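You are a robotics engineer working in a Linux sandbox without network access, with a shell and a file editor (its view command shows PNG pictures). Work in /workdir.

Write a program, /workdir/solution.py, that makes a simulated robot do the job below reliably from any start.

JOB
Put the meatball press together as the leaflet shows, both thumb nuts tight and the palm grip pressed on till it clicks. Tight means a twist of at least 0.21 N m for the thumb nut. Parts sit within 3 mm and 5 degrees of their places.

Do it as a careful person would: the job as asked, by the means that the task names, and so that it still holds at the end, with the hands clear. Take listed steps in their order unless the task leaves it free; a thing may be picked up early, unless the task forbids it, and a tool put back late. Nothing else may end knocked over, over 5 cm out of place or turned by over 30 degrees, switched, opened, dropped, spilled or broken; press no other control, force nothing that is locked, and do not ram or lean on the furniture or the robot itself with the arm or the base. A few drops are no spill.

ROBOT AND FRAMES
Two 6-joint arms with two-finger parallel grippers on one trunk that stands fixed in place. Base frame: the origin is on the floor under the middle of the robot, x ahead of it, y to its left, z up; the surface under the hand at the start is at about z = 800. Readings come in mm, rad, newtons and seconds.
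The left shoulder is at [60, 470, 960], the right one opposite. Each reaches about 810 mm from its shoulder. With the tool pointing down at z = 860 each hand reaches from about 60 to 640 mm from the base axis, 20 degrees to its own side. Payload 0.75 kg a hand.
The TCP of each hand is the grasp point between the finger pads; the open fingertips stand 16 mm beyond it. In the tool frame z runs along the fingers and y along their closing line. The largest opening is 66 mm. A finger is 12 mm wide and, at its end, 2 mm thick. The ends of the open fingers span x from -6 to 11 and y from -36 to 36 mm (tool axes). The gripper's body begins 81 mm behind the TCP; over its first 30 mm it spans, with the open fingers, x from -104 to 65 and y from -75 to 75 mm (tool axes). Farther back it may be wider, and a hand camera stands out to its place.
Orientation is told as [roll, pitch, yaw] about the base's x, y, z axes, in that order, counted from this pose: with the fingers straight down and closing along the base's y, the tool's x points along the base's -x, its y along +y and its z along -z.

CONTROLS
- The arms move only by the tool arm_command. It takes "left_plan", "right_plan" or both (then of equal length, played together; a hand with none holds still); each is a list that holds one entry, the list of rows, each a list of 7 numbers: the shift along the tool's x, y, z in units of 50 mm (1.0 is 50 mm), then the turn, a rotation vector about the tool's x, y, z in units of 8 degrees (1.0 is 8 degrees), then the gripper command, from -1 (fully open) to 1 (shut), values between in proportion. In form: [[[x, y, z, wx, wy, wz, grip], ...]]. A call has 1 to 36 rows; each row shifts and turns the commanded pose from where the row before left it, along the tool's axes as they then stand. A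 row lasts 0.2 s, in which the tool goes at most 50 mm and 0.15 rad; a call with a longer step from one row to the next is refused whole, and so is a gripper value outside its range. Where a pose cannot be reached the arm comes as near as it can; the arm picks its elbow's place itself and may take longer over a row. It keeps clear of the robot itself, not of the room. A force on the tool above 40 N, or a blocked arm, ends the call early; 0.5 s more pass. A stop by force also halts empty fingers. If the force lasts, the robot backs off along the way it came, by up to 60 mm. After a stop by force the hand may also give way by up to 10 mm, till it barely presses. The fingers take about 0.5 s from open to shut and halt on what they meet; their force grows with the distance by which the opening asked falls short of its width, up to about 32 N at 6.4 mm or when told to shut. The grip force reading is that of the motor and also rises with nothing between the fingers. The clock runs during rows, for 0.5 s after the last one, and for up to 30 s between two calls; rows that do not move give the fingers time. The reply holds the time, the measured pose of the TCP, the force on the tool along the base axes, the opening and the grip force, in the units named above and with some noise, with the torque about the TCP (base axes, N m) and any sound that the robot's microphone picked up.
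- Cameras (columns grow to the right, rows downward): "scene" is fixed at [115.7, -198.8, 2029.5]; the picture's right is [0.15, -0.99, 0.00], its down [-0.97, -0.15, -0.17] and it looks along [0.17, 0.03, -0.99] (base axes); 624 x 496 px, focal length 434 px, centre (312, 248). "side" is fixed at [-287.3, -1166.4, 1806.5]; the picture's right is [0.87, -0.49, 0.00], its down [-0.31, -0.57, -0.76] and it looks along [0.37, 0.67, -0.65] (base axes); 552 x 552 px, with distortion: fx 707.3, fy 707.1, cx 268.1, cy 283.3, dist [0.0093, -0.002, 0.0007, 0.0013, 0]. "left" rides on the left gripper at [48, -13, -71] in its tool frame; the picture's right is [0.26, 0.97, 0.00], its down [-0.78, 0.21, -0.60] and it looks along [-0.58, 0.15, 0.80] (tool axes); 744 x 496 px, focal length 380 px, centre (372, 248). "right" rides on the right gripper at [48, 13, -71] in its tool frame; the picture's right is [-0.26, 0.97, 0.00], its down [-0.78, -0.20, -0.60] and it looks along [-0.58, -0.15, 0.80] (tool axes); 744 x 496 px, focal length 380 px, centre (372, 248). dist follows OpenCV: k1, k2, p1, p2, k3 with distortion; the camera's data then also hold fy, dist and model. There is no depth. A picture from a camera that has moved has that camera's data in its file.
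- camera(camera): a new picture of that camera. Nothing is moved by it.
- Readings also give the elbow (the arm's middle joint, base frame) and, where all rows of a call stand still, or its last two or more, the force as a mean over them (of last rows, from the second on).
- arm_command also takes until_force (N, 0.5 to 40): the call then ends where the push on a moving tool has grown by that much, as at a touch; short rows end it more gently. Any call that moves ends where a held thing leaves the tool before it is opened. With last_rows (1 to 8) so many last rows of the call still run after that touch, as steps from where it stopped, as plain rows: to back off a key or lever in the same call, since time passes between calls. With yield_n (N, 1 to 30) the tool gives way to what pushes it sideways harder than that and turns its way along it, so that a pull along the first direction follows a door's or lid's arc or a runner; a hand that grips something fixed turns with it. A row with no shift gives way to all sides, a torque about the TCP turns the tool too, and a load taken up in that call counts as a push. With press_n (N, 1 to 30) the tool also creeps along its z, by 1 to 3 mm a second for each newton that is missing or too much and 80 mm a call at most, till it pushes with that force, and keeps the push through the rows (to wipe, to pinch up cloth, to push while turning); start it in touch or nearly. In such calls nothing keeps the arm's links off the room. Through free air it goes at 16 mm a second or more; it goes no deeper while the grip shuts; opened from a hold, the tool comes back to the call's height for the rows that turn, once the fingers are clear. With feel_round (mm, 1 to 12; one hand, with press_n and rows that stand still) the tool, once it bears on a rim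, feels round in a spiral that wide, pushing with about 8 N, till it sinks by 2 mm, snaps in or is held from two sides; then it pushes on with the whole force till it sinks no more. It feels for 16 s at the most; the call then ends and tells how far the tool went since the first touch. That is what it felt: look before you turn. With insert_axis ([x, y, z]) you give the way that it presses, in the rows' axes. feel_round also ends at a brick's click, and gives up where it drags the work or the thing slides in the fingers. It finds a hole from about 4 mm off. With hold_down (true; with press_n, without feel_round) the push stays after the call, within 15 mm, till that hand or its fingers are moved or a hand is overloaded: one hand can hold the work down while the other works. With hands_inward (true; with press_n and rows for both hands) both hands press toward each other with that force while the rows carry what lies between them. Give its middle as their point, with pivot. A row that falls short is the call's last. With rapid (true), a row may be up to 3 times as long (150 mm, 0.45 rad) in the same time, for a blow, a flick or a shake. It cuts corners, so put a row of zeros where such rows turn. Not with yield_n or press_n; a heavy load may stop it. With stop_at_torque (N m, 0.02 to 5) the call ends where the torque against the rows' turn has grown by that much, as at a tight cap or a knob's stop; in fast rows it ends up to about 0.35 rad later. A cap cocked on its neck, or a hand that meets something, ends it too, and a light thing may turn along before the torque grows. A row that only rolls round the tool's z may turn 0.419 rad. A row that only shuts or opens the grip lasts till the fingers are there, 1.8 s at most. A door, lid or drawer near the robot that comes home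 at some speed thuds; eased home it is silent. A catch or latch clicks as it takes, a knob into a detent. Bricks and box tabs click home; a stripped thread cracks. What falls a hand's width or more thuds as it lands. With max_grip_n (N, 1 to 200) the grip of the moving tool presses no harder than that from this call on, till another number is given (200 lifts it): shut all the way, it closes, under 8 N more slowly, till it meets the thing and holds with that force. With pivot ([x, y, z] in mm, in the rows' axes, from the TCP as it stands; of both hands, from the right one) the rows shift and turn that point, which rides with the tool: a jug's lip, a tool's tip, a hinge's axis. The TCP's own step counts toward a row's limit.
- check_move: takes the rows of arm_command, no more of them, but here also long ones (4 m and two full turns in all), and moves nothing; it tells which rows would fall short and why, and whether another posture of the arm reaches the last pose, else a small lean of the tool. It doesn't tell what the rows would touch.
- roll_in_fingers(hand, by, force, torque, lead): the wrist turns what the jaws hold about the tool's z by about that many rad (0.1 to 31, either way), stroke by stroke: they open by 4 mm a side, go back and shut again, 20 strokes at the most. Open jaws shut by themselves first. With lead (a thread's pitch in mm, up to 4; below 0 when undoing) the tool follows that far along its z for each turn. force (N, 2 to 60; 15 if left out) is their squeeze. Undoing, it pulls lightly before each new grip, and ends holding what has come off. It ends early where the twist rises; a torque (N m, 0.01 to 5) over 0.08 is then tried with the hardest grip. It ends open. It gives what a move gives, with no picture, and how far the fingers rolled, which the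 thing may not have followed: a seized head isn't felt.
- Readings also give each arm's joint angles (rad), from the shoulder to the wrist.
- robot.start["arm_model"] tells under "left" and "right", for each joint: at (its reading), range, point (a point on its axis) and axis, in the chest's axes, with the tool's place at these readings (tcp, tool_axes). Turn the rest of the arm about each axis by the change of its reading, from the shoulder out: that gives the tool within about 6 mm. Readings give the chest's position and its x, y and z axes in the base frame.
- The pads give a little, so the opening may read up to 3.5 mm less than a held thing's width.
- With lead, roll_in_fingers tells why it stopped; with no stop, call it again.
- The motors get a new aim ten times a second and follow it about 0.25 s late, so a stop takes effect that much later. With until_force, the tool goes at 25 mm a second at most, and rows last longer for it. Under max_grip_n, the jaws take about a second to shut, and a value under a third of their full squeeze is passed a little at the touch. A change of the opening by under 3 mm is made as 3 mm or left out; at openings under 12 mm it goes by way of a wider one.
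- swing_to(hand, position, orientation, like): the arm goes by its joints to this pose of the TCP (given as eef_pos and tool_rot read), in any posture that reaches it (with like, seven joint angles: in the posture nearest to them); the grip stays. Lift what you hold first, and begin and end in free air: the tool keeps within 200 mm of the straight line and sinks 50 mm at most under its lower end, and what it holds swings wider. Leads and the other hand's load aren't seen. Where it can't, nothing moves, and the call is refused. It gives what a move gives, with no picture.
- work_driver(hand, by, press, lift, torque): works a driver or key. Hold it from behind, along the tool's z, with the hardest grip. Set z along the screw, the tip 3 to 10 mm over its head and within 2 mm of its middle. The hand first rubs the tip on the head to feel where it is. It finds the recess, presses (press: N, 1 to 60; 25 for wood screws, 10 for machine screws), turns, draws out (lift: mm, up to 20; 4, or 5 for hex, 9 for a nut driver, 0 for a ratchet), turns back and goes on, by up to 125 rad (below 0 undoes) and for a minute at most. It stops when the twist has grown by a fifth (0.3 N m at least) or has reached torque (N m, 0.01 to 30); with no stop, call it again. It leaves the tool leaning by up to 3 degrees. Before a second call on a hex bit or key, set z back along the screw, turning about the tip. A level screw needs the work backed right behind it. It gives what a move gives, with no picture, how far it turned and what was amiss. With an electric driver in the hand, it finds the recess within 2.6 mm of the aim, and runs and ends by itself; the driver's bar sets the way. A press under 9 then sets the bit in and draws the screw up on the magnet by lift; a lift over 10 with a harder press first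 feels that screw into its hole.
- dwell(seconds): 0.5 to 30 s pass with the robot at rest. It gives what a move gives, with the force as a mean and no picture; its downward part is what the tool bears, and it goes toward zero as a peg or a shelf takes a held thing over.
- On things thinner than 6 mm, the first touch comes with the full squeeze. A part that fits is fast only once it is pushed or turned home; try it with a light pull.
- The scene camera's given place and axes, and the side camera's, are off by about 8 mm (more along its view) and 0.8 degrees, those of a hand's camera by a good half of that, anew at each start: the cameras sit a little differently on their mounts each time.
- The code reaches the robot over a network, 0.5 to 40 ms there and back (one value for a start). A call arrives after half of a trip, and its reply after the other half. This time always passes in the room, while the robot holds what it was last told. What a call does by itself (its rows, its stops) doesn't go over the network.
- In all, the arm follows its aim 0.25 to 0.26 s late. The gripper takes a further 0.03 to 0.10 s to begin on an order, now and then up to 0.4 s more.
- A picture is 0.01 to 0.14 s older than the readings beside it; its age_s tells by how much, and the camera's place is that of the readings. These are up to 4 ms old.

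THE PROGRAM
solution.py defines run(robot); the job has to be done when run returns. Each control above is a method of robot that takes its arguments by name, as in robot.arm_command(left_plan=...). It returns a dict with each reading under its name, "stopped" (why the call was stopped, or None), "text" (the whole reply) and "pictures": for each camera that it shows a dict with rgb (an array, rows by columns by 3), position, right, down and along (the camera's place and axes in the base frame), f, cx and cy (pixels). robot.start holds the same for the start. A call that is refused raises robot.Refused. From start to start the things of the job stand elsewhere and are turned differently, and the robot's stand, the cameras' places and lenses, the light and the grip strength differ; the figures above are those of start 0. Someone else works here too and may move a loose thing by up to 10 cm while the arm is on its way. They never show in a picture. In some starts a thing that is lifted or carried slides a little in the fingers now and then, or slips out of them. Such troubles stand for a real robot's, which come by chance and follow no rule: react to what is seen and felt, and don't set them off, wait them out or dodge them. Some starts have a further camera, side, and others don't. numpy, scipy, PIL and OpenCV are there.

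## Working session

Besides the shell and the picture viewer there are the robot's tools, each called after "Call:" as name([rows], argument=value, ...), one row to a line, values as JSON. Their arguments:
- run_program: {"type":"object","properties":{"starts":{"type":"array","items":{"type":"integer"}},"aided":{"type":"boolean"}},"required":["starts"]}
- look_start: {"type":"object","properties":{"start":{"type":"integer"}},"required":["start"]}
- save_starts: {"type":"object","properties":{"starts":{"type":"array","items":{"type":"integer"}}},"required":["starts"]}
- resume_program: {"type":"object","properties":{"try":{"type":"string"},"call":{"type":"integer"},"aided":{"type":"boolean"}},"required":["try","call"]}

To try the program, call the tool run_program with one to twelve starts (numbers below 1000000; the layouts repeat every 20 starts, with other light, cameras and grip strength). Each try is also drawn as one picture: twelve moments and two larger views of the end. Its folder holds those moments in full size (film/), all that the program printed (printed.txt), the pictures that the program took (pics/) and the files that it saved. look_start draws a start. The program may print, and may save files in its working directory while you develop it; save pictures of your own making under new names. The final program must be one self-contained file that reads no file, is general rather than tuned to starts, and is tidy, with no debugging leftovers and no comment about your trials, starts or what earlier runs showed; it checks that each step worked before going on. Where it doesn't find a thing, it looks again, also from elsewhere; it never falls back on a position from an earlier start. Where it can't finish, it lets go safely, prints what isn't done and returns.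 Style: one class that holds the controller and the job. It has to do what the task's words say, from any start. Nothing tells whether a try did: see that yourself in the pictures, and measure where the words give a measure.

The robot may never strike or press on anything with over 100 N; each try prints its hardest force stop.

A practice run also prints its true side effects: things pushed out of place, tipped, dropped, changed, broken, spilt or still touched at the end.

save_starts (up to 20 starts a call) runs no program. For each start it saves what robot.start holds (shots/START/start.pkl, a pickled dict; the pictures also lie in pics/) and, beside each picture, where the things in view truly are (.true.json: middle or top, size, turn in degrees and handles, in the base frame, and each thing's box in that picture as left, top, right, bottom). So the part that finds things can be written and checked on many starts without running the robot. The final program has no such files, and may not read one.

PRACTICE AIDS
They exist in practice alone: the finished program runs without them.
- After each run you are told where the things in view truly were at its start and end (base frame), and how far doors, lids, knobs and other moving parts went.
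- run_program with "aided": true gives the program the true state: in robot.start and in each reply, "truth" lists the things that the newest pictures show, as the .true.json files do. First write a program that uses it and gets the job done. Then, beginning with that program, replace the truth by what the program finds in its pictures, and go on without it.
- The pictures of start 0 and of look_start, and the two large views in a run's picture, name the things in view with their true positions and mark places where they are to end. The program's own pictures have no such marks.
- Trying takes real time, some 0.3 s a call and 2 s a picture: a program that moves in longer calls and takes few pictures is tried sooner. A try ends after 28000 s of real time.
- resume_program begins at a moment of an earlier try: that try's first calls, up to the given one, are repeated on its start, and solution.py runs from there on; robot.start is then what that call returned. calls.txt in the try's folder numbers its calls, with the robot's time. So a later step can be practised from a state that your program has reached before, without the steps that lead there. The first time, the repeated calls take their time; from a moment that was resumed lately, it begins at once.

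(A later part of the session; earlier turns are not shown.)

```bash
cd /workdir/dev/src; cat 00_head.py 05_geom.py 07_shapes.py 10_class.py
```

```text
"""Assembles the meatball press with two soft arms, guided by the hands' cameras.

Lengths are in mm, angles in rad. A pose is a pair (position, axes) in the robot's base frame.
"""
from types import SimpleNamespace as Record

import cv2
import numpy as np
from scipy.spatial.transform import Rotation

# ---------------------------------------------------------------- the robot

HANDS = ('left', 'right')
OTHER = {'left': 'right', 'right': 'left'}
SIDE = {'left': 1, 'right': -1}
SHOULDER = {hand: np.array([60., 470. * SIDE[hand], 960.]) for hand in HANDS}
READING_SIGN = {'left': np.array([-1., 1, 1, -1, 1, -1]), 'right': np.ones(6)}
JOINT_AXIS = (2, 1, 1, 2, 1, 2)
JOINT_LOW = np.array([-2.0, -1.5, 0.46, -2.9, 0.28, -2.92])
JOINT_HIGH = np.array([2.0, 1.15, 2.75, 2.9, 2.05, 2.92])
LINK = np.array([[0, 0, 0], [59.55, 0, 300], [0, 0, 200], [0, 0, 100], [0, 0, 104.74], [0, 0, 95]])
LINK_MASS = np.array([0, .793, .322, .415, .115, .594])
LINK_CENTRE = np.array([[0, 0, 0], [21, 0, 226], [0, 0, 106], [0, 7, 51], [-10, 0, 47], [-24, 0, 4]])
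SAG = np.array([0, 1.5, 2.5, 12, 10, 10]) * 1e-3  # rad for each N m of the arm's own weight
GIVE = np.array([23, 3.8, 4.4, 100, 27, 96]) * 1e-3  # rad for each N m of a load
FRICTION = np.array([1.5, 9.5, 6.5, 1.5, 3, 2]) * 1e-3  # how far a joint's aim has to lead it
FULL_OPENING = 66.
DOWN = np.diag([-1., 1, -1])
UP = np.array([0., 0, 1])

# How an arm and its camera differ from their readings: the unknowns and their spreads.
OFFSET, STAND, LEAN, MOUNT, MOUNT_TURN, FLEX, ZOOM = (
    slice(0, 6), slice(6, 9), slice(9, 12), slice(12, 15), slice(15, 18), slice(18, 24), 24)
ARM_SPREAD = np.r_[.01, .02, .02, .03, .03, .05, [5] * 3, [.006] * 3, 4, 4, 8, [.008] * 3,
                   1e-6, .002, .002, .008, .008, .004, .004]

# A finger's sections: tool z, then from and to along tool x, then its two faces beyond the half opening.
FINGER = np.array([[16, -1.5, 8.3, 0, 2], [0, -6.5, 13, 1.3, 9.5], [-20, -13, 19, 3, 18],
                   [-45, -24, 28, 5, 26], [-56, -22, 24, 6, 26], [-75, -18, 20, 7, 26]])


# ---------------------------------------------------------------- geometry

def turn(vector):
    """The rotation matrix of a rotation vector."""
    return Rotation.from_rotvec(vector).as_matrix()


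def turn_vector(axes):
    """The rotation vector of a rotation matrix."""
    return Rotation.from_matrix(axes).as_rotvec()


def spin(axis, angle):
    """Rotation matrices about a coordinate axis."""
    angle = np.asarray(angle, float)
    i, j = (axis + 1) % 3, (axis + 2) % 3
    out = np.zeros(angle.shape + (3, 3))
    out[..., axis, axis] = 1
    out[..., i, i] = out[..., j, j] = np.cos(angle)
    out[..., j, i] = np.sin(angle)
    out[..., i, j] = -out[..., j, i]
    return out


def apply(axes, vector):
    """Rotates vectors, each by its own matrix."""
    return (axes @ np.asarray(vector, float)[..., None])[..., 0]


def wrap(angle, period=2 * np.pi):
    return (angle + period / 2) % period - period / 2


def attitude(heading, tilt, roll=0.):
    """Tool axes that point along heading, tilted up from straight down; with no roll the camera hangs below."""
    return spin(2, heading) @ spin(1, -np.asarray(tilt, float)) @ DOWN @ spin(2, roll)


def links(angles):
    """Origins (the last is the TCP) and axes of an arm's links, counted from its shoulder."""
    origins, frames, axes = [np.zeros(angles.shape[:-1] + (3,))], [], np.eye(3)
    for i in range(6):
        axes = axes @ spin(JOINT_AXIS[i], angles[..., i])
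        frames.append(axes)
        origins.append(origins[-1] + axes @ LINK[i])
    return np.stack(origins, -2), np.stack(frames, -3)


def joint_angles(position, axes):
    """The angles that bring the tool to a pose counted from the shoulder; NaN where it is out of reach."""
    wrist = position - axes[..., 2] * (LINK[4, 2] + LINK[5, 2])
    upper, fore, bend = np.hypot(LINK[1, 0], LINK[1, 2]), LINK[2, 2] + LINK[3, 2], np.arctan2(LINK[1, 0], LINK[1, 2])
    out, span = np.hypot(wrist[..., 0], wrist[..., 1]), np.linalg.norm(wrist, axis=-1)
    with np.errstate(invalid='ignore'):
        shoulder = np.arctan2(out, wrist[..., 2]) - np.arccos((upper**2 + span**2 - fore**2) / (2 * upper * span)) - bend
        elbow = np.arccos((span**2 - upper**2 - fore**2) / (2 * upper * fore)) + bend
    waist = np.arctan2(wrist[..., 1], wrist[..., 0])
    rest = np.swapaxes(spin(2, waist) @ spin(1, shoulder + elbow), -1, -2) @ axes
    return np.stack([waist, shoulder, elbow, np.arctan2(rest[..., 1, 2], rest[..., 0, 2]),
                     np.arccos(np.clip(rest[..., 2, 2], -1, 1)), np.arctan2(rest[..., 2, 1], -rest[..., 2, 0])], -1)


def weight_torques(angles, load=0.):
    """Joint torques (N m) from the arm's own weight, and from a load (kg) at the TCP."""
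    origins, frames = links(angles)
    pivots = origins[..., :6, :]
    axes = np.stack([frames[..., i, :, JOINT_AXIS[i]] for i in range(6)], -2)
    moments = (pivots + apply(frames, LINK_CENTRE)) * LINK_MASS[:, None]
    own = np.flip(np.cumsum(np.flip(moments, -2), -2), -2) - pivots * np.cumsum(LINK_MASS[::-1])[::-1, None]
    carried = (origins[..., 6:, :] - pivots) * load
    return [(np.cross(moment, UP) * axes).sum(-1) * -9.81e-3 for moment in (own, carried)]


def eased(count):
    """Fractions of a way, one a row, that start and end gently."""
    t = np.arange(1, count + 1) / count
    return .5 * t + .5 * t * t * (3 - 2 * t)


# ---------------------------------------------------------------- the things

# What sets an edge off from its surroundings in a picture.
PLAIN, BLUE, RED, BRASS, WHITE, BLACK = range(6)


def block(x, y, z, look=PLAIN, edges='', hides=True):
    """A box between the given limits. Its edges that count: t top, b bottom; in capitals also towards its own side."""
    low, high = np.array([x, y, z], float).T
    return Record(form='block', centre=(low + high) / 2, half=(high - low) / 2, look=look, edges=edges, hides=hides)


def drum(diameter, z, look=PLAIN, edges='', y=0., x=0., hides=True):
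    """An upright cylinder; s among its edges stands for its sides."""
    return Record(form='drum', centre=np.array([x, y, (z[0] + z[1]) / 2]), look=look, edges=edges, hides=hides,
                  half=np.array([diameter, diameter, z[1] - z[0]]) / 2)


def bore(diameter, z, look=PLAIN, y=0., facing=1):
    """The rim of a hole in a face that looks up or down."""
    return Record(form='bore', centre=np.array([0., y, z]), half=np.array([diameter, diameter, 0]) / 2, look=look,
                  facing=facing, hides=False)


def kind(name, shape, mass=0., width=0., grip_at=0., tilt=45., squeeze=200., headings=None, tip_floor=3., roll_cost=1., offset=0.):
    """A sort of thing: how it looks and how it is taken (width and height of the grip, best tilt in degrees)."""
    height = max(piece.centre[2] + piece.half[2] for piece in shape)
    return Record(name=name, shape=shape, mass=mass, width=width, grip_at=grip_at, tilt=tilt, squeeze=squeeze,
                  headings=headings, tip_floor=tip_floor, roll_cost=roll_cost, offset=offset, height=height, radius=max(piece.half[0] for piece in shape))


POST_Y, POST_TOP, BASE_TOP = 62., 187., 20.
TABLE_Z, BOARD_FLOOR = 800., 9.
POSTS = (POST_Y, -POST_Y)
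APPROACH = 50.

BOARD = kind('draining board', [block((-105, 105), (-390, 390), (0, 11.2), BLUE, 'tb', hides=False)])
BASE = kind('base', [block((-54.8, 54.8), (-84.9, 84.9), (4, BASE_TOP), RED, 'tb'), drum(64, (BASE_TOP, 26.5))]
            + [drum(8, (BASE_TOP, 183), PLAIN, 's', y) for y in POSTS] + [drum(6, (183, POST_TOP), PLAIN, 't', y) for y in POSTS])
CUP = kind('catch cup', [drum(54, (0, 35.7), WHITE, 'T')], .04, 54, 25, 40)
SHORT_SPACER = kind('short spacer', [drum(20, (0, 52), BLACK, 'ts')], .02, 20, 38, 58)
CRADLE = kind('cradle plate', [block((-29, 29), (-80, 80), (0, 7.7), WHITE, 'T'), drum(54, (7.7, 15))]
              + [bore(9.6, 7.7, WHITE, y) for y in POSTS], .19, 54, 12, 40, tip_floor=8.5, headings=(-15, -10, -5, 0, 5, 10, 15))
DIE = kind('brass die', [drum(45.5, (0, 15), BRASS, 's'), drum(38, (15, 27), BRASS, 'T'), bore(24, 27)], .2, 38, 21.5, 40, tip_floor=16)
RING = kind('seal ring', [drum(51.3, (0, 5.2), RED, 'ts', hides=False)], .005, 5.6, 3.5, 20, tip_floor=1.2, offset=22.8)
BARREL = kind('barrel', [drum(47, (0, 58), WHITE, 'T'), bore(40, 58, WHITE)], .15, 47, 42, 45)
PLUNGER = kind('plunger', [drum(39, (0, 13.2), WHITE, 'T'), drum(10.3, (13.2, 107.5), WHITE, 'ts')], .03, 10.3, 92, 55)
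LONG_SPACER = kind('long spacer', [drum(20, (0, 79), WHITE, 'ts'), bore(11, 79)], .03, 20, 62, 55)
BRIDGE = kind('bridge bar', [block((-15, 15), (-80, 80), (0, 10), RED, 'tb'), bore(12.2, 10)]
              + [bore(9.8, 10, PLAIN, y) for y in POSTS], .13, 30, 6.5, 30, tip_floor=3, headings=(90,))
NUT = kind('thumb nut', [drum(17, (0, 5.5)), drum(29.5, (5.5, 15), BRASS, 'T'), bore(7.5, 15)], .06, 29.5, 10.5, 35, tip_floor=3.5)
PALM_GRIP = kind('palm grip', [drum(23, (0, 17), BLACK, 's'), drum(35.5, (17, 26), BLACK, 's'), drum(24, (26, 32))], .03, 35.5, 21.5, 35)

# What stands round the board, in its axes: its floor, rim, ribs and pegs, the table, and the wares behind it.
SURROUNDINGS = ([block((-105, 105), (-390, 390), (-50, BOARD_FLOOR)), block((-150, 900), (-900, 900), (-50, 0)),
                 block((142, 900), (-900, -130), (0, 33)), block((150, 900), (260, 900), (0, 65)),
                 block((200, 900), (-900, 900), (0, 100)), block((-88, 120), (-845, -408), (0, 4))]
                + [block((x - 2, x + 2), (-390, 390), (0, 11.5)) for x in (-103, 103)]
                + [block((-105, 105), (y - 2, y + 2), (0, 11.5)) for y in (-388, 388)]
                + [block((-33, 95), (y - 2, y + 2), (0, 17)) for y in (165, 245)]
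                + [block((24, 76), (y - 2, y + 2), (0, 17)) for y in (-221, -249)]
                + [drum(9, (0, 25), x=-72, y=y) for y in (135, 190, 245, 300)])
LEAFLET = block((0, 150), (-845, -412), (0, 318))
LEAFLET_FOOT, LEAFLET_LEAN = np.array([-86., 0, 0]), .555
ROBOT_STAND = [block((-300, 180), (-700, 700), (700, 835))] + [drum(150, (800, 1000), x=60, y=y) for y in (-470, 470)]


def hand_balls(hand, opening):
    """Balls (x, y, z, radius in the tool frame) that cover a gripper and its wrist."""
    balls = []
    for z in (15, 12.5, 10, 7, 3.5, -.5, -5.5, -11.5, -19, -28, -38, -48, -58, -68):
        x0, x1, y0, y1 = (np.interp(-z, -FINGER[:, 0], column) for column in FINGER.T[1:])
        radius = (y1 - y0) / 2
        for x in np.linspace(x0 + .9 * radius, x1 - .9 * radius, 4):
            balls += [(x, side * (opening / 2 + y0 + radius), z, 1.1 * radius) for side in (-1, 1)]
    y = -13 * SIDE[hand]
    balls += [(x, along, -86.5, 15) for x in (-6, 12) for along in np.linspace(-64, 64, 11)]
    balls += [(54.5, y, -82, 16), (32, y / 2, -86, 9), (-9, 0, -108, 33), (-9, 0, -135, 35), (-8, 0, -165, 38), (-50, 0, -122, 17)]
    balls += [(x, along, z, 19) for x, z in ((-96, -108), (-76, -118)) for along in (-9, 9)]
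    return np.array(balls)


def thing_balls(sort):
    """Balls that cover a part, in its own axes."""
    balls = []
    for piece in sort.shape:
        if piece.form != 'bore':
            radius = max(piece.half.min(), 4.)
            spread = np.maximum(piece.half - radius, 0)
            grid = np.meshgrid(*(np.linspace(-s, s, int(1 + np.ceil(s / max(radius, 7)) * 2)) for s in spread))
            points = np.stack(grid, -1).reshape(-1, 3)
            if piece.form == 'drum' and spread[0]:
                points[:, :2] /= np.maximum(np.hypot(*points.T[:2]) / spread[0], 1)[:, None]
            balls += [(*point, 1.25 * radius) for point in points + piece.centre]
    return np.array(balls)


def distance_to(piece, points):
    """How far points, given in a shape's axes, are outside one of its pieces."""
    out = np.abs(points - piece.centre.astype(points.dtype))
    if piece.form == 'drum':
        out = np.stack([np.hypot(out[..., 0], out[..., 1]), out[..., 2]], -1)
    out -= piece.half[3 - out.shape[-1]:].astype(points.dtype)
    return np.sqrt((np.maximum(out, 0)**2).sum(-1)) + np.minimum(out.max(-1), 0)


def thing(sort, position, axes=None):
    return Record(kind=sort, position=np.array(position, float), axes=np.eye(3) if axes is None else axes, fitted=False)


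def onto(pose, local):
    """A pose given in the axes of another pose, in the axes that this one is given in."""
    return pose[0] + apply(pose[1], local[0]), pose[1] @ local[1]


def inverse(pose):
    back = np.swapaxes(pose[1], -1, -2)
    return -apply(back, pose[0]), back


def pose_of(item):
    return item.position, item.axes


class PressAssembler:
    """The controller for both arms and the job that they do."""

    class Trouble(Exception):
        """A step that did not work."""

    def __init__(self, robot):
        self.robot = robot
        self.reply = robot.start
        self.rng = np.random.default_rng(0)
        self.arm = {hand: Record(errors=np.zeros(len(ARM_SPREAD)), goal=self.joints(hand), slack=np.zeros(6),
                                 friction=FRICTION.copy(), opening=FULL_OPENING, held=None, hold=None,
                                 eye=self.nominal_eye(hand), sightings=[], tips=None) for hand in HANDS}
        self.things = []
        self.board = self.base = None
```

```bash
cd /workdir/dev/src; cat 20_motion.py 30_plan.py
```

```text
    # ------------------------------------------------------------ readings and kinematics

    def joints(self, hand):
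        """The joint angles as read, refined by the finer reading of the tool's pose."""
        angles = np.delete(self.reply[hand + '_joint angles'], 2) * READING_SIGN[hand]
        origins, frames = links(angles)
        axes = frames[range(6), :, JOINT_AXIS]
        slope = np.cross(axes, origins[6] - origins[:6]).T
        miss = self.reply[hand + '_eef_pos'] - SHOULDER[hand] - origins[6]
        return angles + np.linalg.solve(slope.T @ slope + np.eye(6) * 250**2, slope.T @ miss)

    def nominal_eye(self, hand):
        """The given pose of a hand's camera in its tool frame."""
        picture = self.reply['pictures'][hand]
        origins, frames = links(self.joints(hand))
        axes = Rotation.from_matrix(np.c_[picture['right'], picture['down'], picture['along']]).as_matrix()
        return (picture['position'] - SHOULDER[hand] - origins[6]) @ frames[5], frames[5].T @ axes

    def tool_pose(self, hand, angles=None, errors=None):
        """Where the tool truly is at these readings."""
        angles = self.joints(hand) if angles is None else angles
        errors = self.arm[hand].errors if errors is None else errors
        origins, frames = links(angles + errors[OFFSET] + errors[FLEX] * weight_torques(angles)[0])
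        lean = turn(errors[LEAN])
        return SHOULDER[hand] + errors[STAND] + origins[..., 6, :] @ lean.T, lean @ frames[..., 5, :, :]

    def readings_for(self, hand, position, axes):
        """The readings at which the tool truly has this pose; NaN beyond the joints' ranges."""
        errors = self.arm[hand].errors
        lean = turn(errors[LEAN])
        angles = joint_angles((position - SHOULDER[hand] - errors[STAND]) @ lean, lean.T @ axes) - errors[OFFSET]
        angles = angles - errors[FLEX] * weight_torques(angles)[0]
        return np.where(((angles > JOINT_LOW) & (angles < JOINT_HIGH)).all(-1, keepdims=True), angles, np.nan)

    def width(self, hand):
        return self.reply[hand + '_grip_width']

    # ------------------------------------------------------------ moving

    def aims(self, hand, path):
        """The poses to command, from the present one on, so that the joints go through path despite sag and friction."""
        arm = self.arm[hand]
        path = np.vstack([arm.goal, path])
        slack = [arm.slack]
        for step in np.diff(path, axis=0):
            slack.append(np.clip(slack[-1] + step / 6e-4, -1, 1))
        own, carried = weight_torques(path, arm.held.kind.mass if arm.held else 0.)
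        origins, frames = links(path + arm.friction * slack - SAG * own - GIVE * carried)
        return origins[:, 6], frames[:, 5], slack

    def follow(self, hand, path, openings=None, touching=False, **options):
        """Plays one row for each set of joint angles. Unless touching, the next move counts from the readings."""
        arm = self.arm[hand]
        path = np.array(path, float)
        if np.isnan(path).any():
            raise self.Trouble(f'a place is out of the {hand} arm\'s reach')
        openings = [arm.opening] * len(path) if openings is None else openings
        positions, axes, slack = self.aims(hand, path)
        back = np.swapaxes(axes[:-1], 1, 2)
        rows = np.c_[apply(back, np.diff(positions, axis=0)) / 50, turn_vector(back @ axes[1:]) / np.radians(8),
                     np.clip(1 - 2 * np.array(openings) / FULL_OPENING, -1, 1)]
        for first in range(0, len(rows), 36):
            last = min(first + 36, len(rows))
            self.reply = self.robot.arm_command(**{hand + '_plan': [rows[first:last].tolist()]}, **options)
            arm.goal, arm.slack, arm.opening = path[last - 1], slack[last], openings[last - 1]
            if self.reply['stopped']:
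                arm.goal, arm.slack = self.joints(hand), np.zeros(6)
                return False
        if not touching:
            arm.goal = self.joints(hand)
        return True

    def sweep(self, hand, start, end, speed=32., rate=.085):
        """Rows along a straight line in joint space, with at most speed (mm) and rate (rad) a row."""
        origins, frames = links(start + np.linspace(0, 1, 9)[:, None] * (end - start))
        shift = np.linalg.norm(np.diff(origins[:, 6], axis=0), axis=1).max() * 8
        twist = np.linalg.norm(turn_vector(np.swapaxes(frames[:-1, 5], 1, 2) @ frames[1:, 5]), axis=1).max() * 8
        count = int(1 + max(shift / speed, twist / rate, np.abs(end - start).max() / .15))
        return start + eased(count)[:, None] * (end - start)

    def line(self, hand, start, end, speed=10., rate=.05):
        """Rows that take the tool straight from one pose to another."""
        twist = turn_vector(end[1] @ start[1].T)
        t = eased(int(1 + max(np.linalg.norm(end[0] - start[0]) / speed, np.linalg.norm(twist) / rate)))[:, None]
        return self.readings_for(hand, start[0] + t * (end[0] - start[0]), turn(t * twist) @ start[1])

    def slide(self, hand, pose, speed=10., touching=False, **options):
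        """Moves the tool straight to a pose."""
        path = self.line(hand, self.tool_pose(hand, self.arm[hand].goal), pose, speed)
        return self.follow(hand, np.vstack([path, path[-1]]), touching=touching, **options)

    def settle(self, hand, pose, points=((0, 0, 0),), across=.5, along=1.5, tries=8):
        """Corrects the tool's pose until these points (tool frame) are in place, level and in height."""
        arm, points = self.arm[hand], np.array(points, float)
        target = self.readings_for(hand, *pose)
        for _ in range(tries):
            position, axes = self.tool_pose(hand)
            miss = position - pose[0] + points @ (axes - pose[1]).T
            if np.hypot(*miss.T[:2]).max() < across and np.abs(miss[:, 2]).max() < along:
                return True
            before, slack = self.joints(hand), arm.slack
            path = self.sweep(hand, arm.goal, target, 10.)
            self.follow(hand, np.vstack([path, target]))
            short = (target - self.joints(hand)) * arm.slack
            reversed_ = (slack * arm.slack < -.9) & (np.abs(target - before) > 2e-3)
            arm.friction = np.clip(arm.friction + .15 * short * reversed_ * [0, 1, 1, 0, 0, 0], .6 * FRICTION, 1.5 * FRICTION)
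        return False

    def grip(self, hand, opening, rows=2, **options):
        """Sets the fingers' opening with the arm at rest."""
        return self.follow(hand, [self.arm[hand].goal] * rows, [opening] * rows, touching=True, **options)

    # ------------------------------------------------------------ keeping clear

    def balls(self, hand, angles, opening, hold=None):
        """Centres (for each set of readings) and radii of balls that cover an arm, with a part that it holds."""
        local = hand_balls(hand, opening)
        if hold:
            cover = thing_balls(hold.kind)
            local = np.vstack([local, np.c_[hold.position + cover[:, :3] @ hold.axes.T, cover[:, 3]]])
        position, axes = self.tool_pose(hand, angles)
        origins = SHOULDER[hand] + links(angles)[0]
        t = np.linspace(0, 1, 8)[:, None]
        limbs = [origins[:, 2:3] + t * (origins[:, 4:5] - origins[:, 2:3]), origins[:, :1] + t[4:] * (origins[:, 2:3] - origins[:, :1])]
        centres = np.concatenate([position[:, None] + local[:, :3] @ np.swapaxes(axes, 1, 2), *limbs], 1)
        return centres.astype(np.float32), np.r_[local[:, 3], [45] * 12].astype(np.float32)

    def obstacles(self, skip=()):
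        """Pairs of a pose and the pieces that stand there."""
        held = [arm.held for arm in self.arm.values()]
        found = [((np.zeros(3), np.eye(3)), ROBOT_STAND), (pose_of(self.board), SURROUNDINGS),
                 (onto(pose_of(self.board), (LEAFLET_FOOT, spin(1, LEAFLET_LEAN))), [LEAFLET])]
        return found + [(pose_of(item), [piece for piece in item.kind.shape if piece.form != 'bore'])
                        for item in [self.base] + self.things if not any(item is other for other in [*skip, *held])]

    def clearance(self, hand, angles, opening, hold=None, skip=(), other_arm=True):
        """The least gap (counted up to 30 mm) between an arm and everything else, for each set of readings."""
        gaps = np.full(len(angles), -100.)
        reached = ~np.isnan(angles).any(1)
        if not reached.any():
            return gaps
        centres, radii = self.balls(hand, angles[reached], opening, hold)
        groups = [np.arange(len(radii) - 12), np.arange(len(radii) - 12, len(radii))]
        least = np.full(len(centres), 30.)
        for group in groups:
            middle = centres[:, group].mean(1)
            span = (np.linalg.norm(centres[:, group] - middle[:, None], axis=2) + radii[group]).max() + 30
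            for (position, axes), pieces in self.obstacles(skip):
                for piece in pieces:
                    if piece.centre[2] > 700 and group is groups[1]:
                        continue
                    near = (distance_to(piece, (middle - position) @ axes) < span) & (least > 0)
                    if near.any():
                        points = (centres[near][:, group] - position.astype(np.float32)) @ axes.astype(np.float32)
                        least[near] = np.minimum(least[near], (distance_to(piece, points) - radii[group]).min(1))
        if other_arm:
            other = self.arm[OTHER[hand]]
            theirs, sizes = self.balls(OTHER[hand], self.joints(OTHER[hand])[None], other.opening, other.hold)
            apart = np.linalg.norm(centres[:, ::-3, None] - theirs[0, ::-3], axis=3) - radii[::-3, None] - sizes[::-3]
            least = np.minimum(least, apart.min((1, 2)) - 20)
        folded = (angles[reached, 4] > 1.65) & (np.abs(angles[reached, 5]) > 1.9)
        gaps[reached] = np.where(folded, -100, least)
        return gaps

    def route(self, hand, goal, opening):
        """The corners of a short way through joint space that keeps clear of everything."""
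        arm = self.arm[hand]
        start = arm.goal
        ends = self.clearance(hand, np.array([start, goal]), opening, arm.hold)
        weights = np.array([500, 450, 350, 120, 180, 60])
        lift = np.array([0, -1, .15, 0, .5, 0])
        ways = [[start, goal]]
        for first in (0, .1, .2, .3, .45, .6):
            for second in (0, .1, .2, .3, .45, .6):
                ways.append([start, start + first * lift, goal + second * lift, goal])
        for _ in range(120):
            stray = self.rng.normal(0, [.15, .15, .25, .3, .3, .3], (2, 6)) + self.rng.uniform(0, .7, (2, 1)) * lift
            ways.append([start, start + self.rng.uniform(0, .4) * (goal - start) + stray[0],
                         goal + self.rng.uniform(0, .4) * (start - goal) + stray[1], goal])
        ways = [np.clip(way, np.minimum(JOINT_LOW, start), np.maximum(JOINT_HIGH, start)) for way in ways]
        lengths = [np.linalg.norm(np.diff(way, axis=0) * weights, axis=1) for way in ways]
        best, best_gap = None, -np.inf
        for index in np.argsort([length.sum() for length in lengths]):
            marks = np.r_[0, np.cumsum(lengths[index] + 1e-6)]
            along = np.linspace(0, marks[-1], int(3 + marks[-1] / 16))
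            samples = np.stack([np.interp(along, marks, column) for column in ways[index].T], 1)
            wanted = np.minimum(22, np.minimum(ends[0] - 2 + along / 6, ends[1] - 2 + (marks[-1] - along) / 6))
            for stride in (5, 1):
                gap = (self.clearance(hand, samples[::stride], opening, arm.hold) - wanted[::stride]).min()
                if gap < max(best_gap, -14):
                    break
            else:
                best, best_gap = ways[index], gap
                if gap >= 0:
                    break
        if best is None:
            raise self.Trouble(f'the {hand} arm has no free way')
        return best

    def travel(self, hand, goal, opening=None):
        """Takes an arm through free air to the given readings."""
        arm = self.arm[hand]
        if np.isnan(goal).any():
            raise self.Trouble(f'a place is out of the {hand} arm\'s reach')
        opening = arm.opening if opening is None else opening
        corners = self.route(hand, goal, max(opening, self.width(hand)))
        pace = (22., .07) if arm.held else (32., .085)
        path = [self.sweep(hand, a, b, *pace) for a, b in zip(corners, corners[1:]) if np.abs(b - a).max() > 1e-6]
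        path = np.vstack([*path, goal, goal])
        if not self.follow(hand, path, [opening] * len(path)):
            raise self.Trouble(f'the {hand} arm was stopped on its way: {self.reply["stopped"]}')

    # ------------------------------------------------------------ choosing grips

    @staticmethod
    def grip_poses(sort, heading, tilt, roll):
        """Tool poses in a part's axes that put the pads on it, the fingertips no deeper than the part allows."""
        axes = attitude(heading, tilt, roll)
        corners = np.array([[-1.5, 0, 16], [8.3, 0, 16]])
        lowest = corners[np.argmin((axes @ corners.T)[..., 2, :], -1)]
        pad = np.array([3.3, 0, 6])
        drop = -apply(axes, lowest - pad)[..., 2]
        share = np.clip((sort.grip_at - sort.tip_floor) / drop, 0, 1)[..., None]
        return UP * sort.grip_at - apply(axes, lowest + share * (pad - lowest) + [0, sort.offset, 0]), axes

    def rate_poses(self, hand, stages, skip, other_arm=False):
        """The cost of each of a set of tool paths, given as stages of (positions, axes, opening)."""
        gap, cost = np.full(len(stages[0][0]), 12.), 0
        for position, axes, opening in stages:
            angles = self.readings_for(hand, position, axes)
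            angles[gap < 0] = np.nan
            gap = np.minimum(gap, self.clearance(hand, angles, opening, skip=skip, other_arm=other_arm))
            room = np.minimum(angles - JOINT_LOW, JOINT_HIGH - angles)
            cost = np.maximum(cost, (np.maximum(.3 - room, 0)**2).sum(1) * 40 + .3 * angles[:, 3]**2 + .1 * angles[:, 5]**2)
        return np.where(gap > -2, cost + 12 / (np.maximum(gap, 0) + .5), np.inf)

    def rate_picks(self, hand, part, grips):
        """The cost of taking a part with each of these grips."""
        position, axes = onto(pose_of(part), grips)
        wide = min(part.kind.width + 14, FULL_OPENING)
        stages = [(position - back * axes[..., 2], axes, wide) for back in (0, 15, 30, APPROACH)]
        return self.rate_poses(hand, stages + [(position + UP * rise, axes, part.kind.width) for rise in (20, 45)], [part])

    def rate_placings(self, hand, part, seat, grips):
        """The cost of lowering a part onto its seat with each of these grips, and of leaving it there."""
        position, axes = onto(self.seat_pose(seat), grips)
        loose = min(part.kind.width + 9, FULL_OPENING)
        stages = [(position + UP * rise, axes, part.kind.width) for rise in np.linspace(seat.drop + 14, 0, 5)[:-1]]
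        return self.rate_poses(hand, [(position - back * axes[..., 2], axes, loose) for back in (0, 20, 45)] + stages, [part])

    def seat_pose(self, seat):
        return onto(pose_of(self.base), (np.array([0, seat.y, seat.z]), np.eye(3)))

    def choose_grip(self, parts, seats, hands=HANDS):
        """The best way to take one of these parts to one of these seats."""
        sort = parts[0].kind
        headings = np.arange(-180, 180, 10) if sort.headings is None else np.r_[sort.headings, np.add(sort.headings, 180)]
        tilts = np.arange(10, 71, 5)
        roll, tilt, heading = (np.radians(grid.ravel()) for grid in np.meshgrid((0, 180), tilts, headings, indexing='ij'))
        grips = self.grip_poses(sort, heading, tilt, roll)
        liking = ((np.degrees(tilt) - sort.tilt) / 12)**2 + roll / np.pi * sort.roll_cost
        best = Record(cost=np.inf)
        for hand in hands:
            picks = [self.rate_picks(hand, part, grips) for part in parts]
            for seat in seats if np.isfinite(picks).any() else ():
                placing = self.rate_placings(hand, parts[0], seat, grips)
                if sort.headings is None:
                    placing = np.repeat(placing.reshape(-1, len(headings)).min(1), len(headings))
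                else:
                    placing = np.repeat(placing.reshape(-1, 2, len(sort.headings)).min(1, keepdims=True), 2, 1).ravel()
                for part, picking in zip(parts, picks):
                    cost = picking + placing + liking
                    i = np.argmin(cost)
                    if cost[i] < best.cost:
                        best = Record(cost=cost[i], hand=hand, part=part, seat=seat, grip=(grips[0][i], grips[1][i]),
                                      style=np.degrees([heading[i], tilt[i], roll[i]]))
        return best
```

```bash
cd /workdir/dev; cat src/35_views.py src/99_tail.py devbot.py exp_a.py exp_b.py exp_c.py exp_n.py
```

```text
    # ------------------------------------------------------------ choosing views

    def eye_pose(self, hand, angles=None, errors=None):
        """Where a hand's camera truly is at these readings."""
        arm = self.arm[hand]
        errors = arm.errors if errors is None else errors
        mount = arm.eye[0] + errors[MOUNT], turn(errors[MOUNT_TURN]) @ arm.eye[1]
        return onto(self.tool_pose(hand, angles, errors), mount)

    def viewpoint(self, hand, target, distance, slope, bearing=None, skip=()):
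        """Readings at which a hand's camera has a free view of target, from about that far and that steeply (degrees)."""
        arm = self.arm[hand]
        if bearing is None:
            bearing = np.arctan2(*(target - SHOULDER[hand])[1::-1])
        swing, dip, far, roll = (grid.ravel() for grid in np.meshgrid(
            np.radians(np.arange(-90, 91, 15)), np.radians(np.clip(slope + np.array([-24, -12, 0, 12, 24]), 0, 90)),
            distance * np.array([.85, 1, 1.25, 1.6]), np.radians([-90, -45, 0, 45, 90, 135, -135])))
        sight = attitude(bearing + swing, np.pi / 2 - dip, roll)
        axes = sight @ spin(1, .36) @ spin(0, .14 * SIDE[hand])
        eyes = target - sight[..., 2] * far[:, None]
        angles = self.readings_for(hand, eyes - axes @ arm.eye[0], axes)
        room = np.minimum(angles - JOINT_LOW, JOINT_HIGH - angles)
        cost = ((swing / .6)**2 + ((np.degrees(dip) - slope) / 15)**2 + (np.log(far / distance) / .25)**2 + .3 * roll**2
                + (np.maximum(.3 - room, 0)**2).sum(1) * 30 + .15 * ((angles - arm.goal)**2).sum(1))
        order = np.argsort(cost)[:min(np.isfinite(cost).sum(), 400)]
        order = order[self.clearance(hand, angles[order], FULL_OPENING) > 16][:60]
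        if not len(order):
            return None
        rays = target + (eyes[order] - target)[:, None] * np.linspace(.12, 1, 30)[:, None]
        other = self.arm[OTHER[hand]]
        centres, radii = self.balls(OTHER[hand], self.joints(OTHER[hand])[None], other.opening)
        gap = (np.linalg.norm(rays[:, :, None] - centres[0, ::2], axis=3) - radii[::2]).min((1, 2))
        for (position, frame), pieces in self.obstacles(skip)[2:]:
            for piece in pieces:
                gap = np.minimum(gap, distance_to(piece, (rays - position) @ frame).min(1) + 12 * (piece.half[0] < 6))
        return angles[order[np.argmin(cost[order] + np.clip(15 - gap, 0, 20) / 4)]]

    def park(self, hand):
        """Draws an arm back, up and to its own side."""
        rest = self.readings_for(hand, SHOULDER[hand] + [190, -60 * SIDE[hand], 190], attitude(-.3 * SIDE[hand], .3))
        if np.abs(self.arm[hand].goal - rest).max() > .08:
            self.travel(hand, rest)


def run(robot):
    PressAssembler(robot).work()
import pickle,time,sys,traceback
from press import *
np.set_printoptions(precision=2,suppress=True,linewidth=200,sign=' ')
class Tap:
    """logs every call"""
    def __init__(s,robot): s.r=robot; s.start=robot.start; s.Refused=robot.Refused; s.log=[('start',{},robot.start)]; s.truth={}; s.note(robot.start)
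    def note(s,r):
        if r.get('truth'): s.seen=r['truth']
    def __getattr__(s,k):
        def f(**a):
            r=getattr(s.r,k)(**a); s.log.append((k,a,r)); s.note(r)
            if r.get('stopped'): print(f'  #{len(s.log)-1} STOPPED',r['stopped'])
            extra=[l for l in r.get('text','').split('\n') if not l.startswith(('left','right','chest','time','stops so','stopped in'))] if k!='camera' else []
            if extra: print(f'  #{len(s.log)-1} TEXT',extra)
            return r
        return f
    def save(s): pickle.dump(s.log,open('log.pkl','wb'))
CAL8={'left':dict(off=[3.6,1.7,-3.6,-9.5,-19.4,36.7],cam=[-.8,-1.1,7.9],camr=[3.5,4,6],base=[-5.1,.4,-.4],baser=[-1.3,-.8,.6]),
 'right':dict(off=[1.6,-2.6,11.4,-12.1,12.9,47.5],cam=[.3,-1.8,11.5],camr=[1.7,2.2,7.4],base=[5,1.6,.9],baser=[-1.7,-6.4,.3])}
def cal8(b):
    for h in HANDS:
        o=CAL8[h]; b.arm[h].errors[:18]=np.r_[np.array(o['off'])/1e3,o['base'],np.array(o['baser'])/1e3,o['cam'],np.array(o['camr'])/1e3]
def guarded(f):
    def run(robot):
        t=Tap(robot)
        try: f(t)
        except Exception: traceback.print_exc(file=sys.stdout)
        t.save()
    return run
KINDS={'catch cup':CUP,'short spacer':SHORT_SPACER,'cradle plate':CRADLE,'brass die':DIE,'seal ring':RING,'press barrel':BARREL,'press plunger':PLUNGER,'long spacer':LONG_SPACER,'bridge bar':BRIDGE,'thumb nut':NUT,'palm grip':PALM_GRIP}
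def from_truth(b,truth):
    b.things=[]
    base=[t for t in truth if t['name']=='press base'][0]['centre']
    b.base=thing(BASE,[*base[:2],809]); b.board=thing(BOARD,[*base[:2],800])
    for t in truth:
        if t['name'] in KINDS:
            k=KINDS[t['name']]; R=spin(2,np.radians(t['yaw']+90) if k.headings else 0); c=np.array(t['centre'],float)
            if t['tilt']: R=spin(1,np.radians(t['tilt'])*np.sign(c[0]-base[0]))@R; p=c-R[:,2]*k.height/2
            else: p=[*c[:2],t['foot_top_z'][0]]
            b.things.append(thing(k,p,R))
def seat(k,y,z,top): return Record(kind=k,y=y,z=z,drop=top-z)
SEATS=[[seat(CUP,0,20,26.5)],[seat(SHORT_SPACER,y,20,187) for y in POSTS],[seat(CRADLE,0,72,187)],[seat(DIE,0,80,87)],[seat(RING,0,95,107)],[seat(BARREL,0,100,107)],
  [seat(PLUNGER,0,107,158)],[seat(LONG_SPACER,y,80,187) for y in POSTS],[seat(BRIDGE,0,159,214.5)],[seat(NUT,y,169,187) for y in POSTS],[seat(PALM_GRIP,0,200,214.5)]]
import io,os,press
def _kinds(): return {k:v for k,v in vars(press).items() if isinstance(v,Record) and hasattr(v,'shape') and hasattr(v,'mass')}
class _P(pickle.Pickler):
    def persistent_id(s,o):
        if isinstance(o,Record) and hasattr(o,'mass'):
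            for k,v in _kinds().items():
                if v is o: return k
class _U(pickle.Unpickler):
    def persistent_load(s,k): return _kinds()[k]
def checkpoint(b,tag='',**extra):
    n=getattr(b,'call0',0)+len(b.robot.log)-1
    with open(f'state_{n}.pkl','wb') as f: _P(f).dump(({k:v for k,v in b.__dict__.items() if k not in('robot','reply')},extra))
    print(f'[checkpoint {n} {tag}]')
def restore(cls,robot,run,n):
    d,extra=_U(open(f'/workdir/runs/{run}/state_{n}.pkl','rb')).load()
    b=cls.__new__(cls); b.__dict__.update(d); b.robot=robot; b.reply=robot.start; b.call0=n
    return b,Record(**extra)
from devbot import *
from kfit import CAMP,camR
from top import truth
class Dev(PressAssembler):
    def __init__(s,robot,start=8):
        super().__init__(robot) if 'left' in robot.start['pictures'] else super().__init__(robot)
    def nominal_eye(s,h): return CAMP[h],camR(h)
    def say(s,h,tag,pose=None):
        r=s.reply; p,R=s.tool_pose(h)
        e='' if pose is None else f'err {p-pose[0]} {turn_vector(R@pose[1].T)*1e3}'
        print(f'#{len(s.robot.log)-1}',r['time'],tag,e,'F',r[h+'_force'],'M',r[h+'_moment'],'w',r[h+'_grip_width'],r[h+'_grip_force'])
    def pic(s,h,tag=''):
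        last=s.reply; r=s.robot.camera(camera=h); s.robot.log[-1][1].update(tag=tag,eye=s.eye_pose(h),tools={k:s.tool_pose(k) for k in HANDS},q={k:s.joints(k) for k in HANDS},widths={k:s.width(k) for k in HANDS}); return r
    def true(s,r,name,near):
        c=[t for t in r.get('truth',[]) if KINDS.get(t['name']) is name]
        if c: t=min(c,key=lambda t:np.linalg.norm(np.array(t['centre'])-near)); return np.array(t['centre'])-s.base.position,np.array(t['foot_top_z'])-809,t['tilt'],t['yaw']
    def take(s,g):
        h,part=g.hand,g.part; k=part.kind; arm=s.arm[h]
        s.park(OTHER[h])
        pose=onto(pose_of(part),g.grip); pre=(pose[0]-APPROACH*pose[1][:,2],pose[1])
        s.travel(h,s.readings_for(h,*pre),min(k.width+14,66)); s.settle(h,pre,across=1.5,along=2); r=s.pic(h,'pre '+k.name)
        tt=s.true(r,k,part.position)
        if tt and np.linalg.norm(tt[0][:2]+s.base.position[:2]-part.position[:2])>6: print('MOVED',tt); part.position[:2]=tt[0][:2]+s.base.position[:2]; return Dev.take(s,g)
        s.slide(h,pose,8); s.settle(h,pose,across=1,along=1); s.say(h,'at grasp',pose)
        s.grip(h,0,6,max_grip_n=k.squeeze); s.say(h,'closed',pose)
        arm.goal=s.joints(h); arm.held=part
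        hp=onto(inverse(s.tool_pose(h)),pose_of(part)); hp[0][1]=k.offset ; arm.hold=thing(k,*hp)
        s.pic(h,'held '+k.name)
        s.slide(h,(pose[0]+45*UP,pose[1]),8); s.say(h,'lifted')
    def placing(s,g):
        h,k=g.hand,g.part.kind; arm=s.arm[h]
        yaws=np.radians(np.arange(0,360,10) if k.headings is None else [0,180])
        grips=onto((np.zeros(3),spin(2,yaws)),inverse(pose_of(arm.hold)))
        c=s.rate_placings(h,g.part,g.seat,grips); i=np.argmin(c); print('place cost',c[i],'heading',np.degrees(np.arctan2(*grips[1][i][1::-1,2])))
        return onto(s.seat_pose(g.seat),(grips[0][i],grips[1][i]))
    def put(s,g,hover=8):
        h,k=g.hand,g.part.kind; arm=s.arm[h]; o=OTHER[h]
        pose=s.placing(g); at=lambda z:(pose[0]+z*UP,pose[1])
        s.travel(h,s.readings_for(h,*at(g.seat.drop+14)))
        foot=[arm.hold.position]; s.settle(h,at(g.seat.drop+hover),foot,.7); s.say(h,'hover',at(g.seat.drop+hover))
        tgt=s.seat_pose(g.seat)[0]+UP*(g.seat.drop+10); q=s.viewpoint(o,tgt,190,25,skip=[s.base])
        if q is not None: s.travel(o,q,66); r=s.pic(o,'watch '+k.name); print('  true',s.true(r,k,tgt))
        s.pic(h,'hover '+k.name)
        s.settle(h,at(g.seat.drop+2),foot,.7); s.say(h,'hover',at(g.seat.drop+2))
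        z=max(g.seat.drop-12,-3); s.slide(h,at(z),3,touching=True); s.say(h,'entered',at(z))
        if z>-3:
            if s.tool_pose(h)[0][2]-at(z)[0][2]>7: print('BLOCKED'); s.pic(o,'blocked'); raise s.Trouble('blocked')
            s.slide(h,at(-3),8,touching=True); s.say(h,'down',pose)
        s.grip(h,min(k.width+9,66),3); arm.held=arm.hold=None; s.say(h,'open',pose)
        g.part.position,g.part.axes=s.seat_pose(g.seat); g.part.fitted=True
        p,R=s.tool_pose(h); s.slide(h,(p-45*R[:,2]+3*UP,R),8)
        r=s.pic(o,'done '+k.name); print('  true',s.true(r,k,g.part.position),[(t['centre'],t['yaw']) for t in r['truth'] if t['name']=='press base'])
    def step(s,seats):
        seats=list(seats)
        while seats:
            g=s.choose_grip([t for t in s.things if t.kind is seats[0].kind and not t.fitted],seats)
            print('==',g.part.kind.name,g.hand,g.style,g.seat.y,round(g.cost,1))
            s.take(g); s.put(g); seats=[x for x in seats if x is not g.seat]
@guarded
def run(robot):
    b=Dev(robot); cal8(b); from_truth(b,truth(8))
    b.park('left'); b.park('right')
    for seats in SEATS[:4]: b.step(seats)
from exp_a import *
class Dev2(Dev):
    def take(s,g):
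        for n in range(3):
            Dev.take(s,g)
            if s.width(g.hand)>3: return
            print('LOST'); a=s.arm[g.hand]; a.held=a.hold=None; s.grip(g.hand,66,3)
            p,R=s.tool_pose(g.hand); s.slide(g.hand,(p-45*R[:,2]+3*UP,R),8)
            r=s.pic(g.hand,'lost'); t=s.true(r,g.part.kind,g.part.position); print(t); g.part.position[:2]=t[0][:2]+s.base.position[:2]
        raise s.Trouble('lost')
    def hover(s,g,hover=8):
        h,k=g.hand,g.part.kind; arm=s.arm[h]; o=OTHER[h]
        g.pose=pose=s.placing(g); at=lambda z:(pose[0]+z*UP,pose[1])
        s.travel(h,s.readings_for(h,*at(g.seat.drop+14)))
        tgt=s.seat_pose(g.seat)[0]+UP*(g.seat.drop+10); q=s.viewpoint(o,tgt,190,25,skip=[s.base])
        if q is not None: s.travel(o,q,66)
        foot=[arm.hold.position]; s.settle(h,at(g.seat.drop+hover),foot,.7); s.say(h,'hover',at(g.seat.drop+hover))
        r=s.pic(o,'watch '+k.name); print('  true',s.true(r,k,tgt))
        s.pic(h,'hover '+k.name)
    def wiggle(s,g,z0,z1,radius,n):
        h=g.hand; t=np.arange(1,n+1); a=t*2*np.pi/7; rad=radius*np.minimum(1,np.minimum(t/4,(n-t)/3))
        P=g.pose[0]+np.c_[rad*np.cos(a),rad*np.sin(a),z0+(z1-z0)*np.minimum(t/(n-3),1)]
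        s.follow(h,s.readings_for(h,P,np.broadcast_to(g.pose[1],(n,3,3))),touching=True)
        s.say(h,f'wiggled {radius} to {z1:.0f}',(g.pose[0]+z1*UP,g.pose[1])); return s.tool_pose(h)[0][2]-g.pose[0][2]
    def lower(s,g):
        h,k=g.hand,g.part.kind; pose=g.pose; at=lambda z:(pose[0]+z*UP,pose[1])
        z0=g.seat.drop+5; z=max(g.seat.drop-14,-5)
        for radius in (1.2,2.5,4):
            now=s.wiggle(g,z0,z,radius,22); z0=z
            if now<max(g.seat.drop-7,2.5): break
        else: s.pic(OTHER[h],'blocked'); print('BLOCKED'); 
        if z>-5: s.slide(h,at(-5),8,touching=True); s.say(h,'down',pose)
    def release(s,g):
        h,k=g.hand,g.part.kind; arm=s.arm[h]; o=OTHER[h]
        print('foot at',onto(s.tool_pose(h),pose_of(arm.hold))[0]-s.base.position)
        arm.goal=s.joints(h) if 0 else arm.goal
        p,R=s.tool_pose(h); s.slide(h,(p+.5*UP,R),touching=True)
        s.grip(h,min(k.width+9,66),3); arm.held=arm.hold=None; s.say(h,'open',g.pose)
        g.part.position,g.part.axes=s.seat_pose(g.seat); g.part.fitted=True
        p,R=s.tool_pose(h); s.slide(h,(p-45*R[:,2]+3*UP,R),8)
        r=s.pic(o,'done '+k.name); print('  true',s.true(r,k,g.part.position),[(t['centre'],t['yaw']) for t in r['truth'] if t['name']=='press base'])
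    def step(s,seats):
        seats=list(seats)
        while seats:
            checkpoint(s,seats[0].kind.name)
            g=s.choose_grip([t for t in s.things if t.kind is seats[0].kind and not t.fitted],seats)
            print('==',g.part.kind.name,g.hand,g.style,g.seat.y,round(g.cost,1))
            s.take(g); s.hover(g); checkpoint(s,'hover',g=g); s.lower(g); s.release(g); seats=[x for x in seats if x is not g.seat]
@guarded
def run(robot):
    b=Dev2(robot); cal8(b); from_truth(b,truth(8))
    b.park('left'); b.park('right')
    for seats in SEATS[:3]: b.step(seats)
    checkpoint(b,'end')
from exp_b import *
@guarded
def run(robot):
    b,_=restore(Dev2,robot,'016_start8',304)
    g=b.choose_grip([t for t in b.things if t.kind is NUT and t.position[0]<400],[seat(NUT,-62,180,187)],['right']); print(g.hand,g.style,g.cost)
    b.take(g); h=g.hand
    b.hover(g,5); checkpoint(b,'hover',g=g)
    b.wiggle(g,9,-8,1.2,22); r=b.pic(h,'down'); print(b.true(r,NUT,b.seat_pose(g.seat)[0])); b.pic(OTHER[h],'down')
    print('foot at',onto(b.tool_pose(h),pose_of(b.arm[h].hold))[0]-b.base.position)
    checkpoint(b,'down',g=g)
from exp_b import *
class Dev3(Dev2):
    def nutpose(s,y,z,heading,tilt=35):
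        heading=np.radians(heading); z=np.broadcast_to(z,heading.shape)
        p,R=s.grip_poses(NUT,heading,np.full(heading.shape,np.radians(tilt)),np.zeros(heading.shape))
        return p+s.base.position+np.stack([0*z,0*z+y,z],-1),R
    def arc(s,h,y,z0,z1,a0,a1,rate=6.,**k):
        t=eased(int(abs(a1-a0)/rate)+1); t=np.r_[t,1]
        return s.follow(h,s.readings_for(h,*s.nutpose(y,z0+t*(z1-z0),a0+t*(a1-a0))),touching=True,**k)
    def nut(s,h,y):
        return s.true(s.reply,NUT,s.base.position+[0,y,180]),[(t['centre'][:2],t['yaw']) for t in s.reply['truth'] if t['name']=='press base']
    def sayn(s,h,tag,y,z,a):
        p,R=s.nutpose(y,np.array(z),np.array(a)); s.say(h,tag,(p,R))
def probe(b,h,y,z,tag,first=False,top=110.):
    arm=b.arm[h]; print('--',tag)
    if not first:
        b.settle(h,b.nutpose(y,np.array(z),np.array(top)),across=.8,along=1); b.grip(h,0,4)
    print('   start',b.nut(h,y)[0][3],b.tool_pose(h)[0]-b.nutpose(y,np.array(z),np.array(top))[0])
    for a in np.arange(top,top-110,-3):
        b.arc(h,y,z,z,a,a-3); M=b.reply[h+'_moment']; p,R=b.nutpose(y,np.array(z),np.array(a-3)); P,Q=b.tool_pose(h)
        print('     ',a-3,b.nut(h,y)[0][3],M[2],P-p,turn_vector(Q@R.T)*1e3)
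        if M[2]>.40: break
    b.grip(h,42,2); b.arc(h,y,z,z,a-3,top); arm.goal=b.joints(h); print('   end',b.nut(h,y))
@guarded
def run(robot):
    b,e=restore(Dev3,robot,'021_start8',410); h='right'; y=-62; z=169.5
    probe(b,h,y,z,'first',True)
    robot.dwell(seconds=30); robot.dwell(seconds=30)
    probe(b,h,y,z,'after 60 s')
    R=attitude(np.radians(-70),np.radians(35)); p=b.base.position+[0,32,169]-R@[8.3,0,16]
    b.slide(h,(b.tool_pose(h)[0]-40*b.tool_pose(h)[1][:,2],b.tool_pose(h)[1])); b.park(h)
    b.slide('left',(b.tool_pose('left')[0]+20*UP,b.tool_pose('left')[1])); b.travel('left',b.readings_for('left',p+25*UP,R),0); b.slide('left',(p-8*UP,R),3,touching=True); b.say('left','pressing',(p,R))
    b.slide('left',(p+40*UP,R)); b.park('left')
    p,R=b.nutpose(y,np.array(z),np.array(110.)); b.travel(h,b.readings_for(h,p-40*R[:,2],R)); b.slide(h,(p,R))
    probe(b,h,y,z,'after pressing the bridge')
    checkpoint(b,'end')
```

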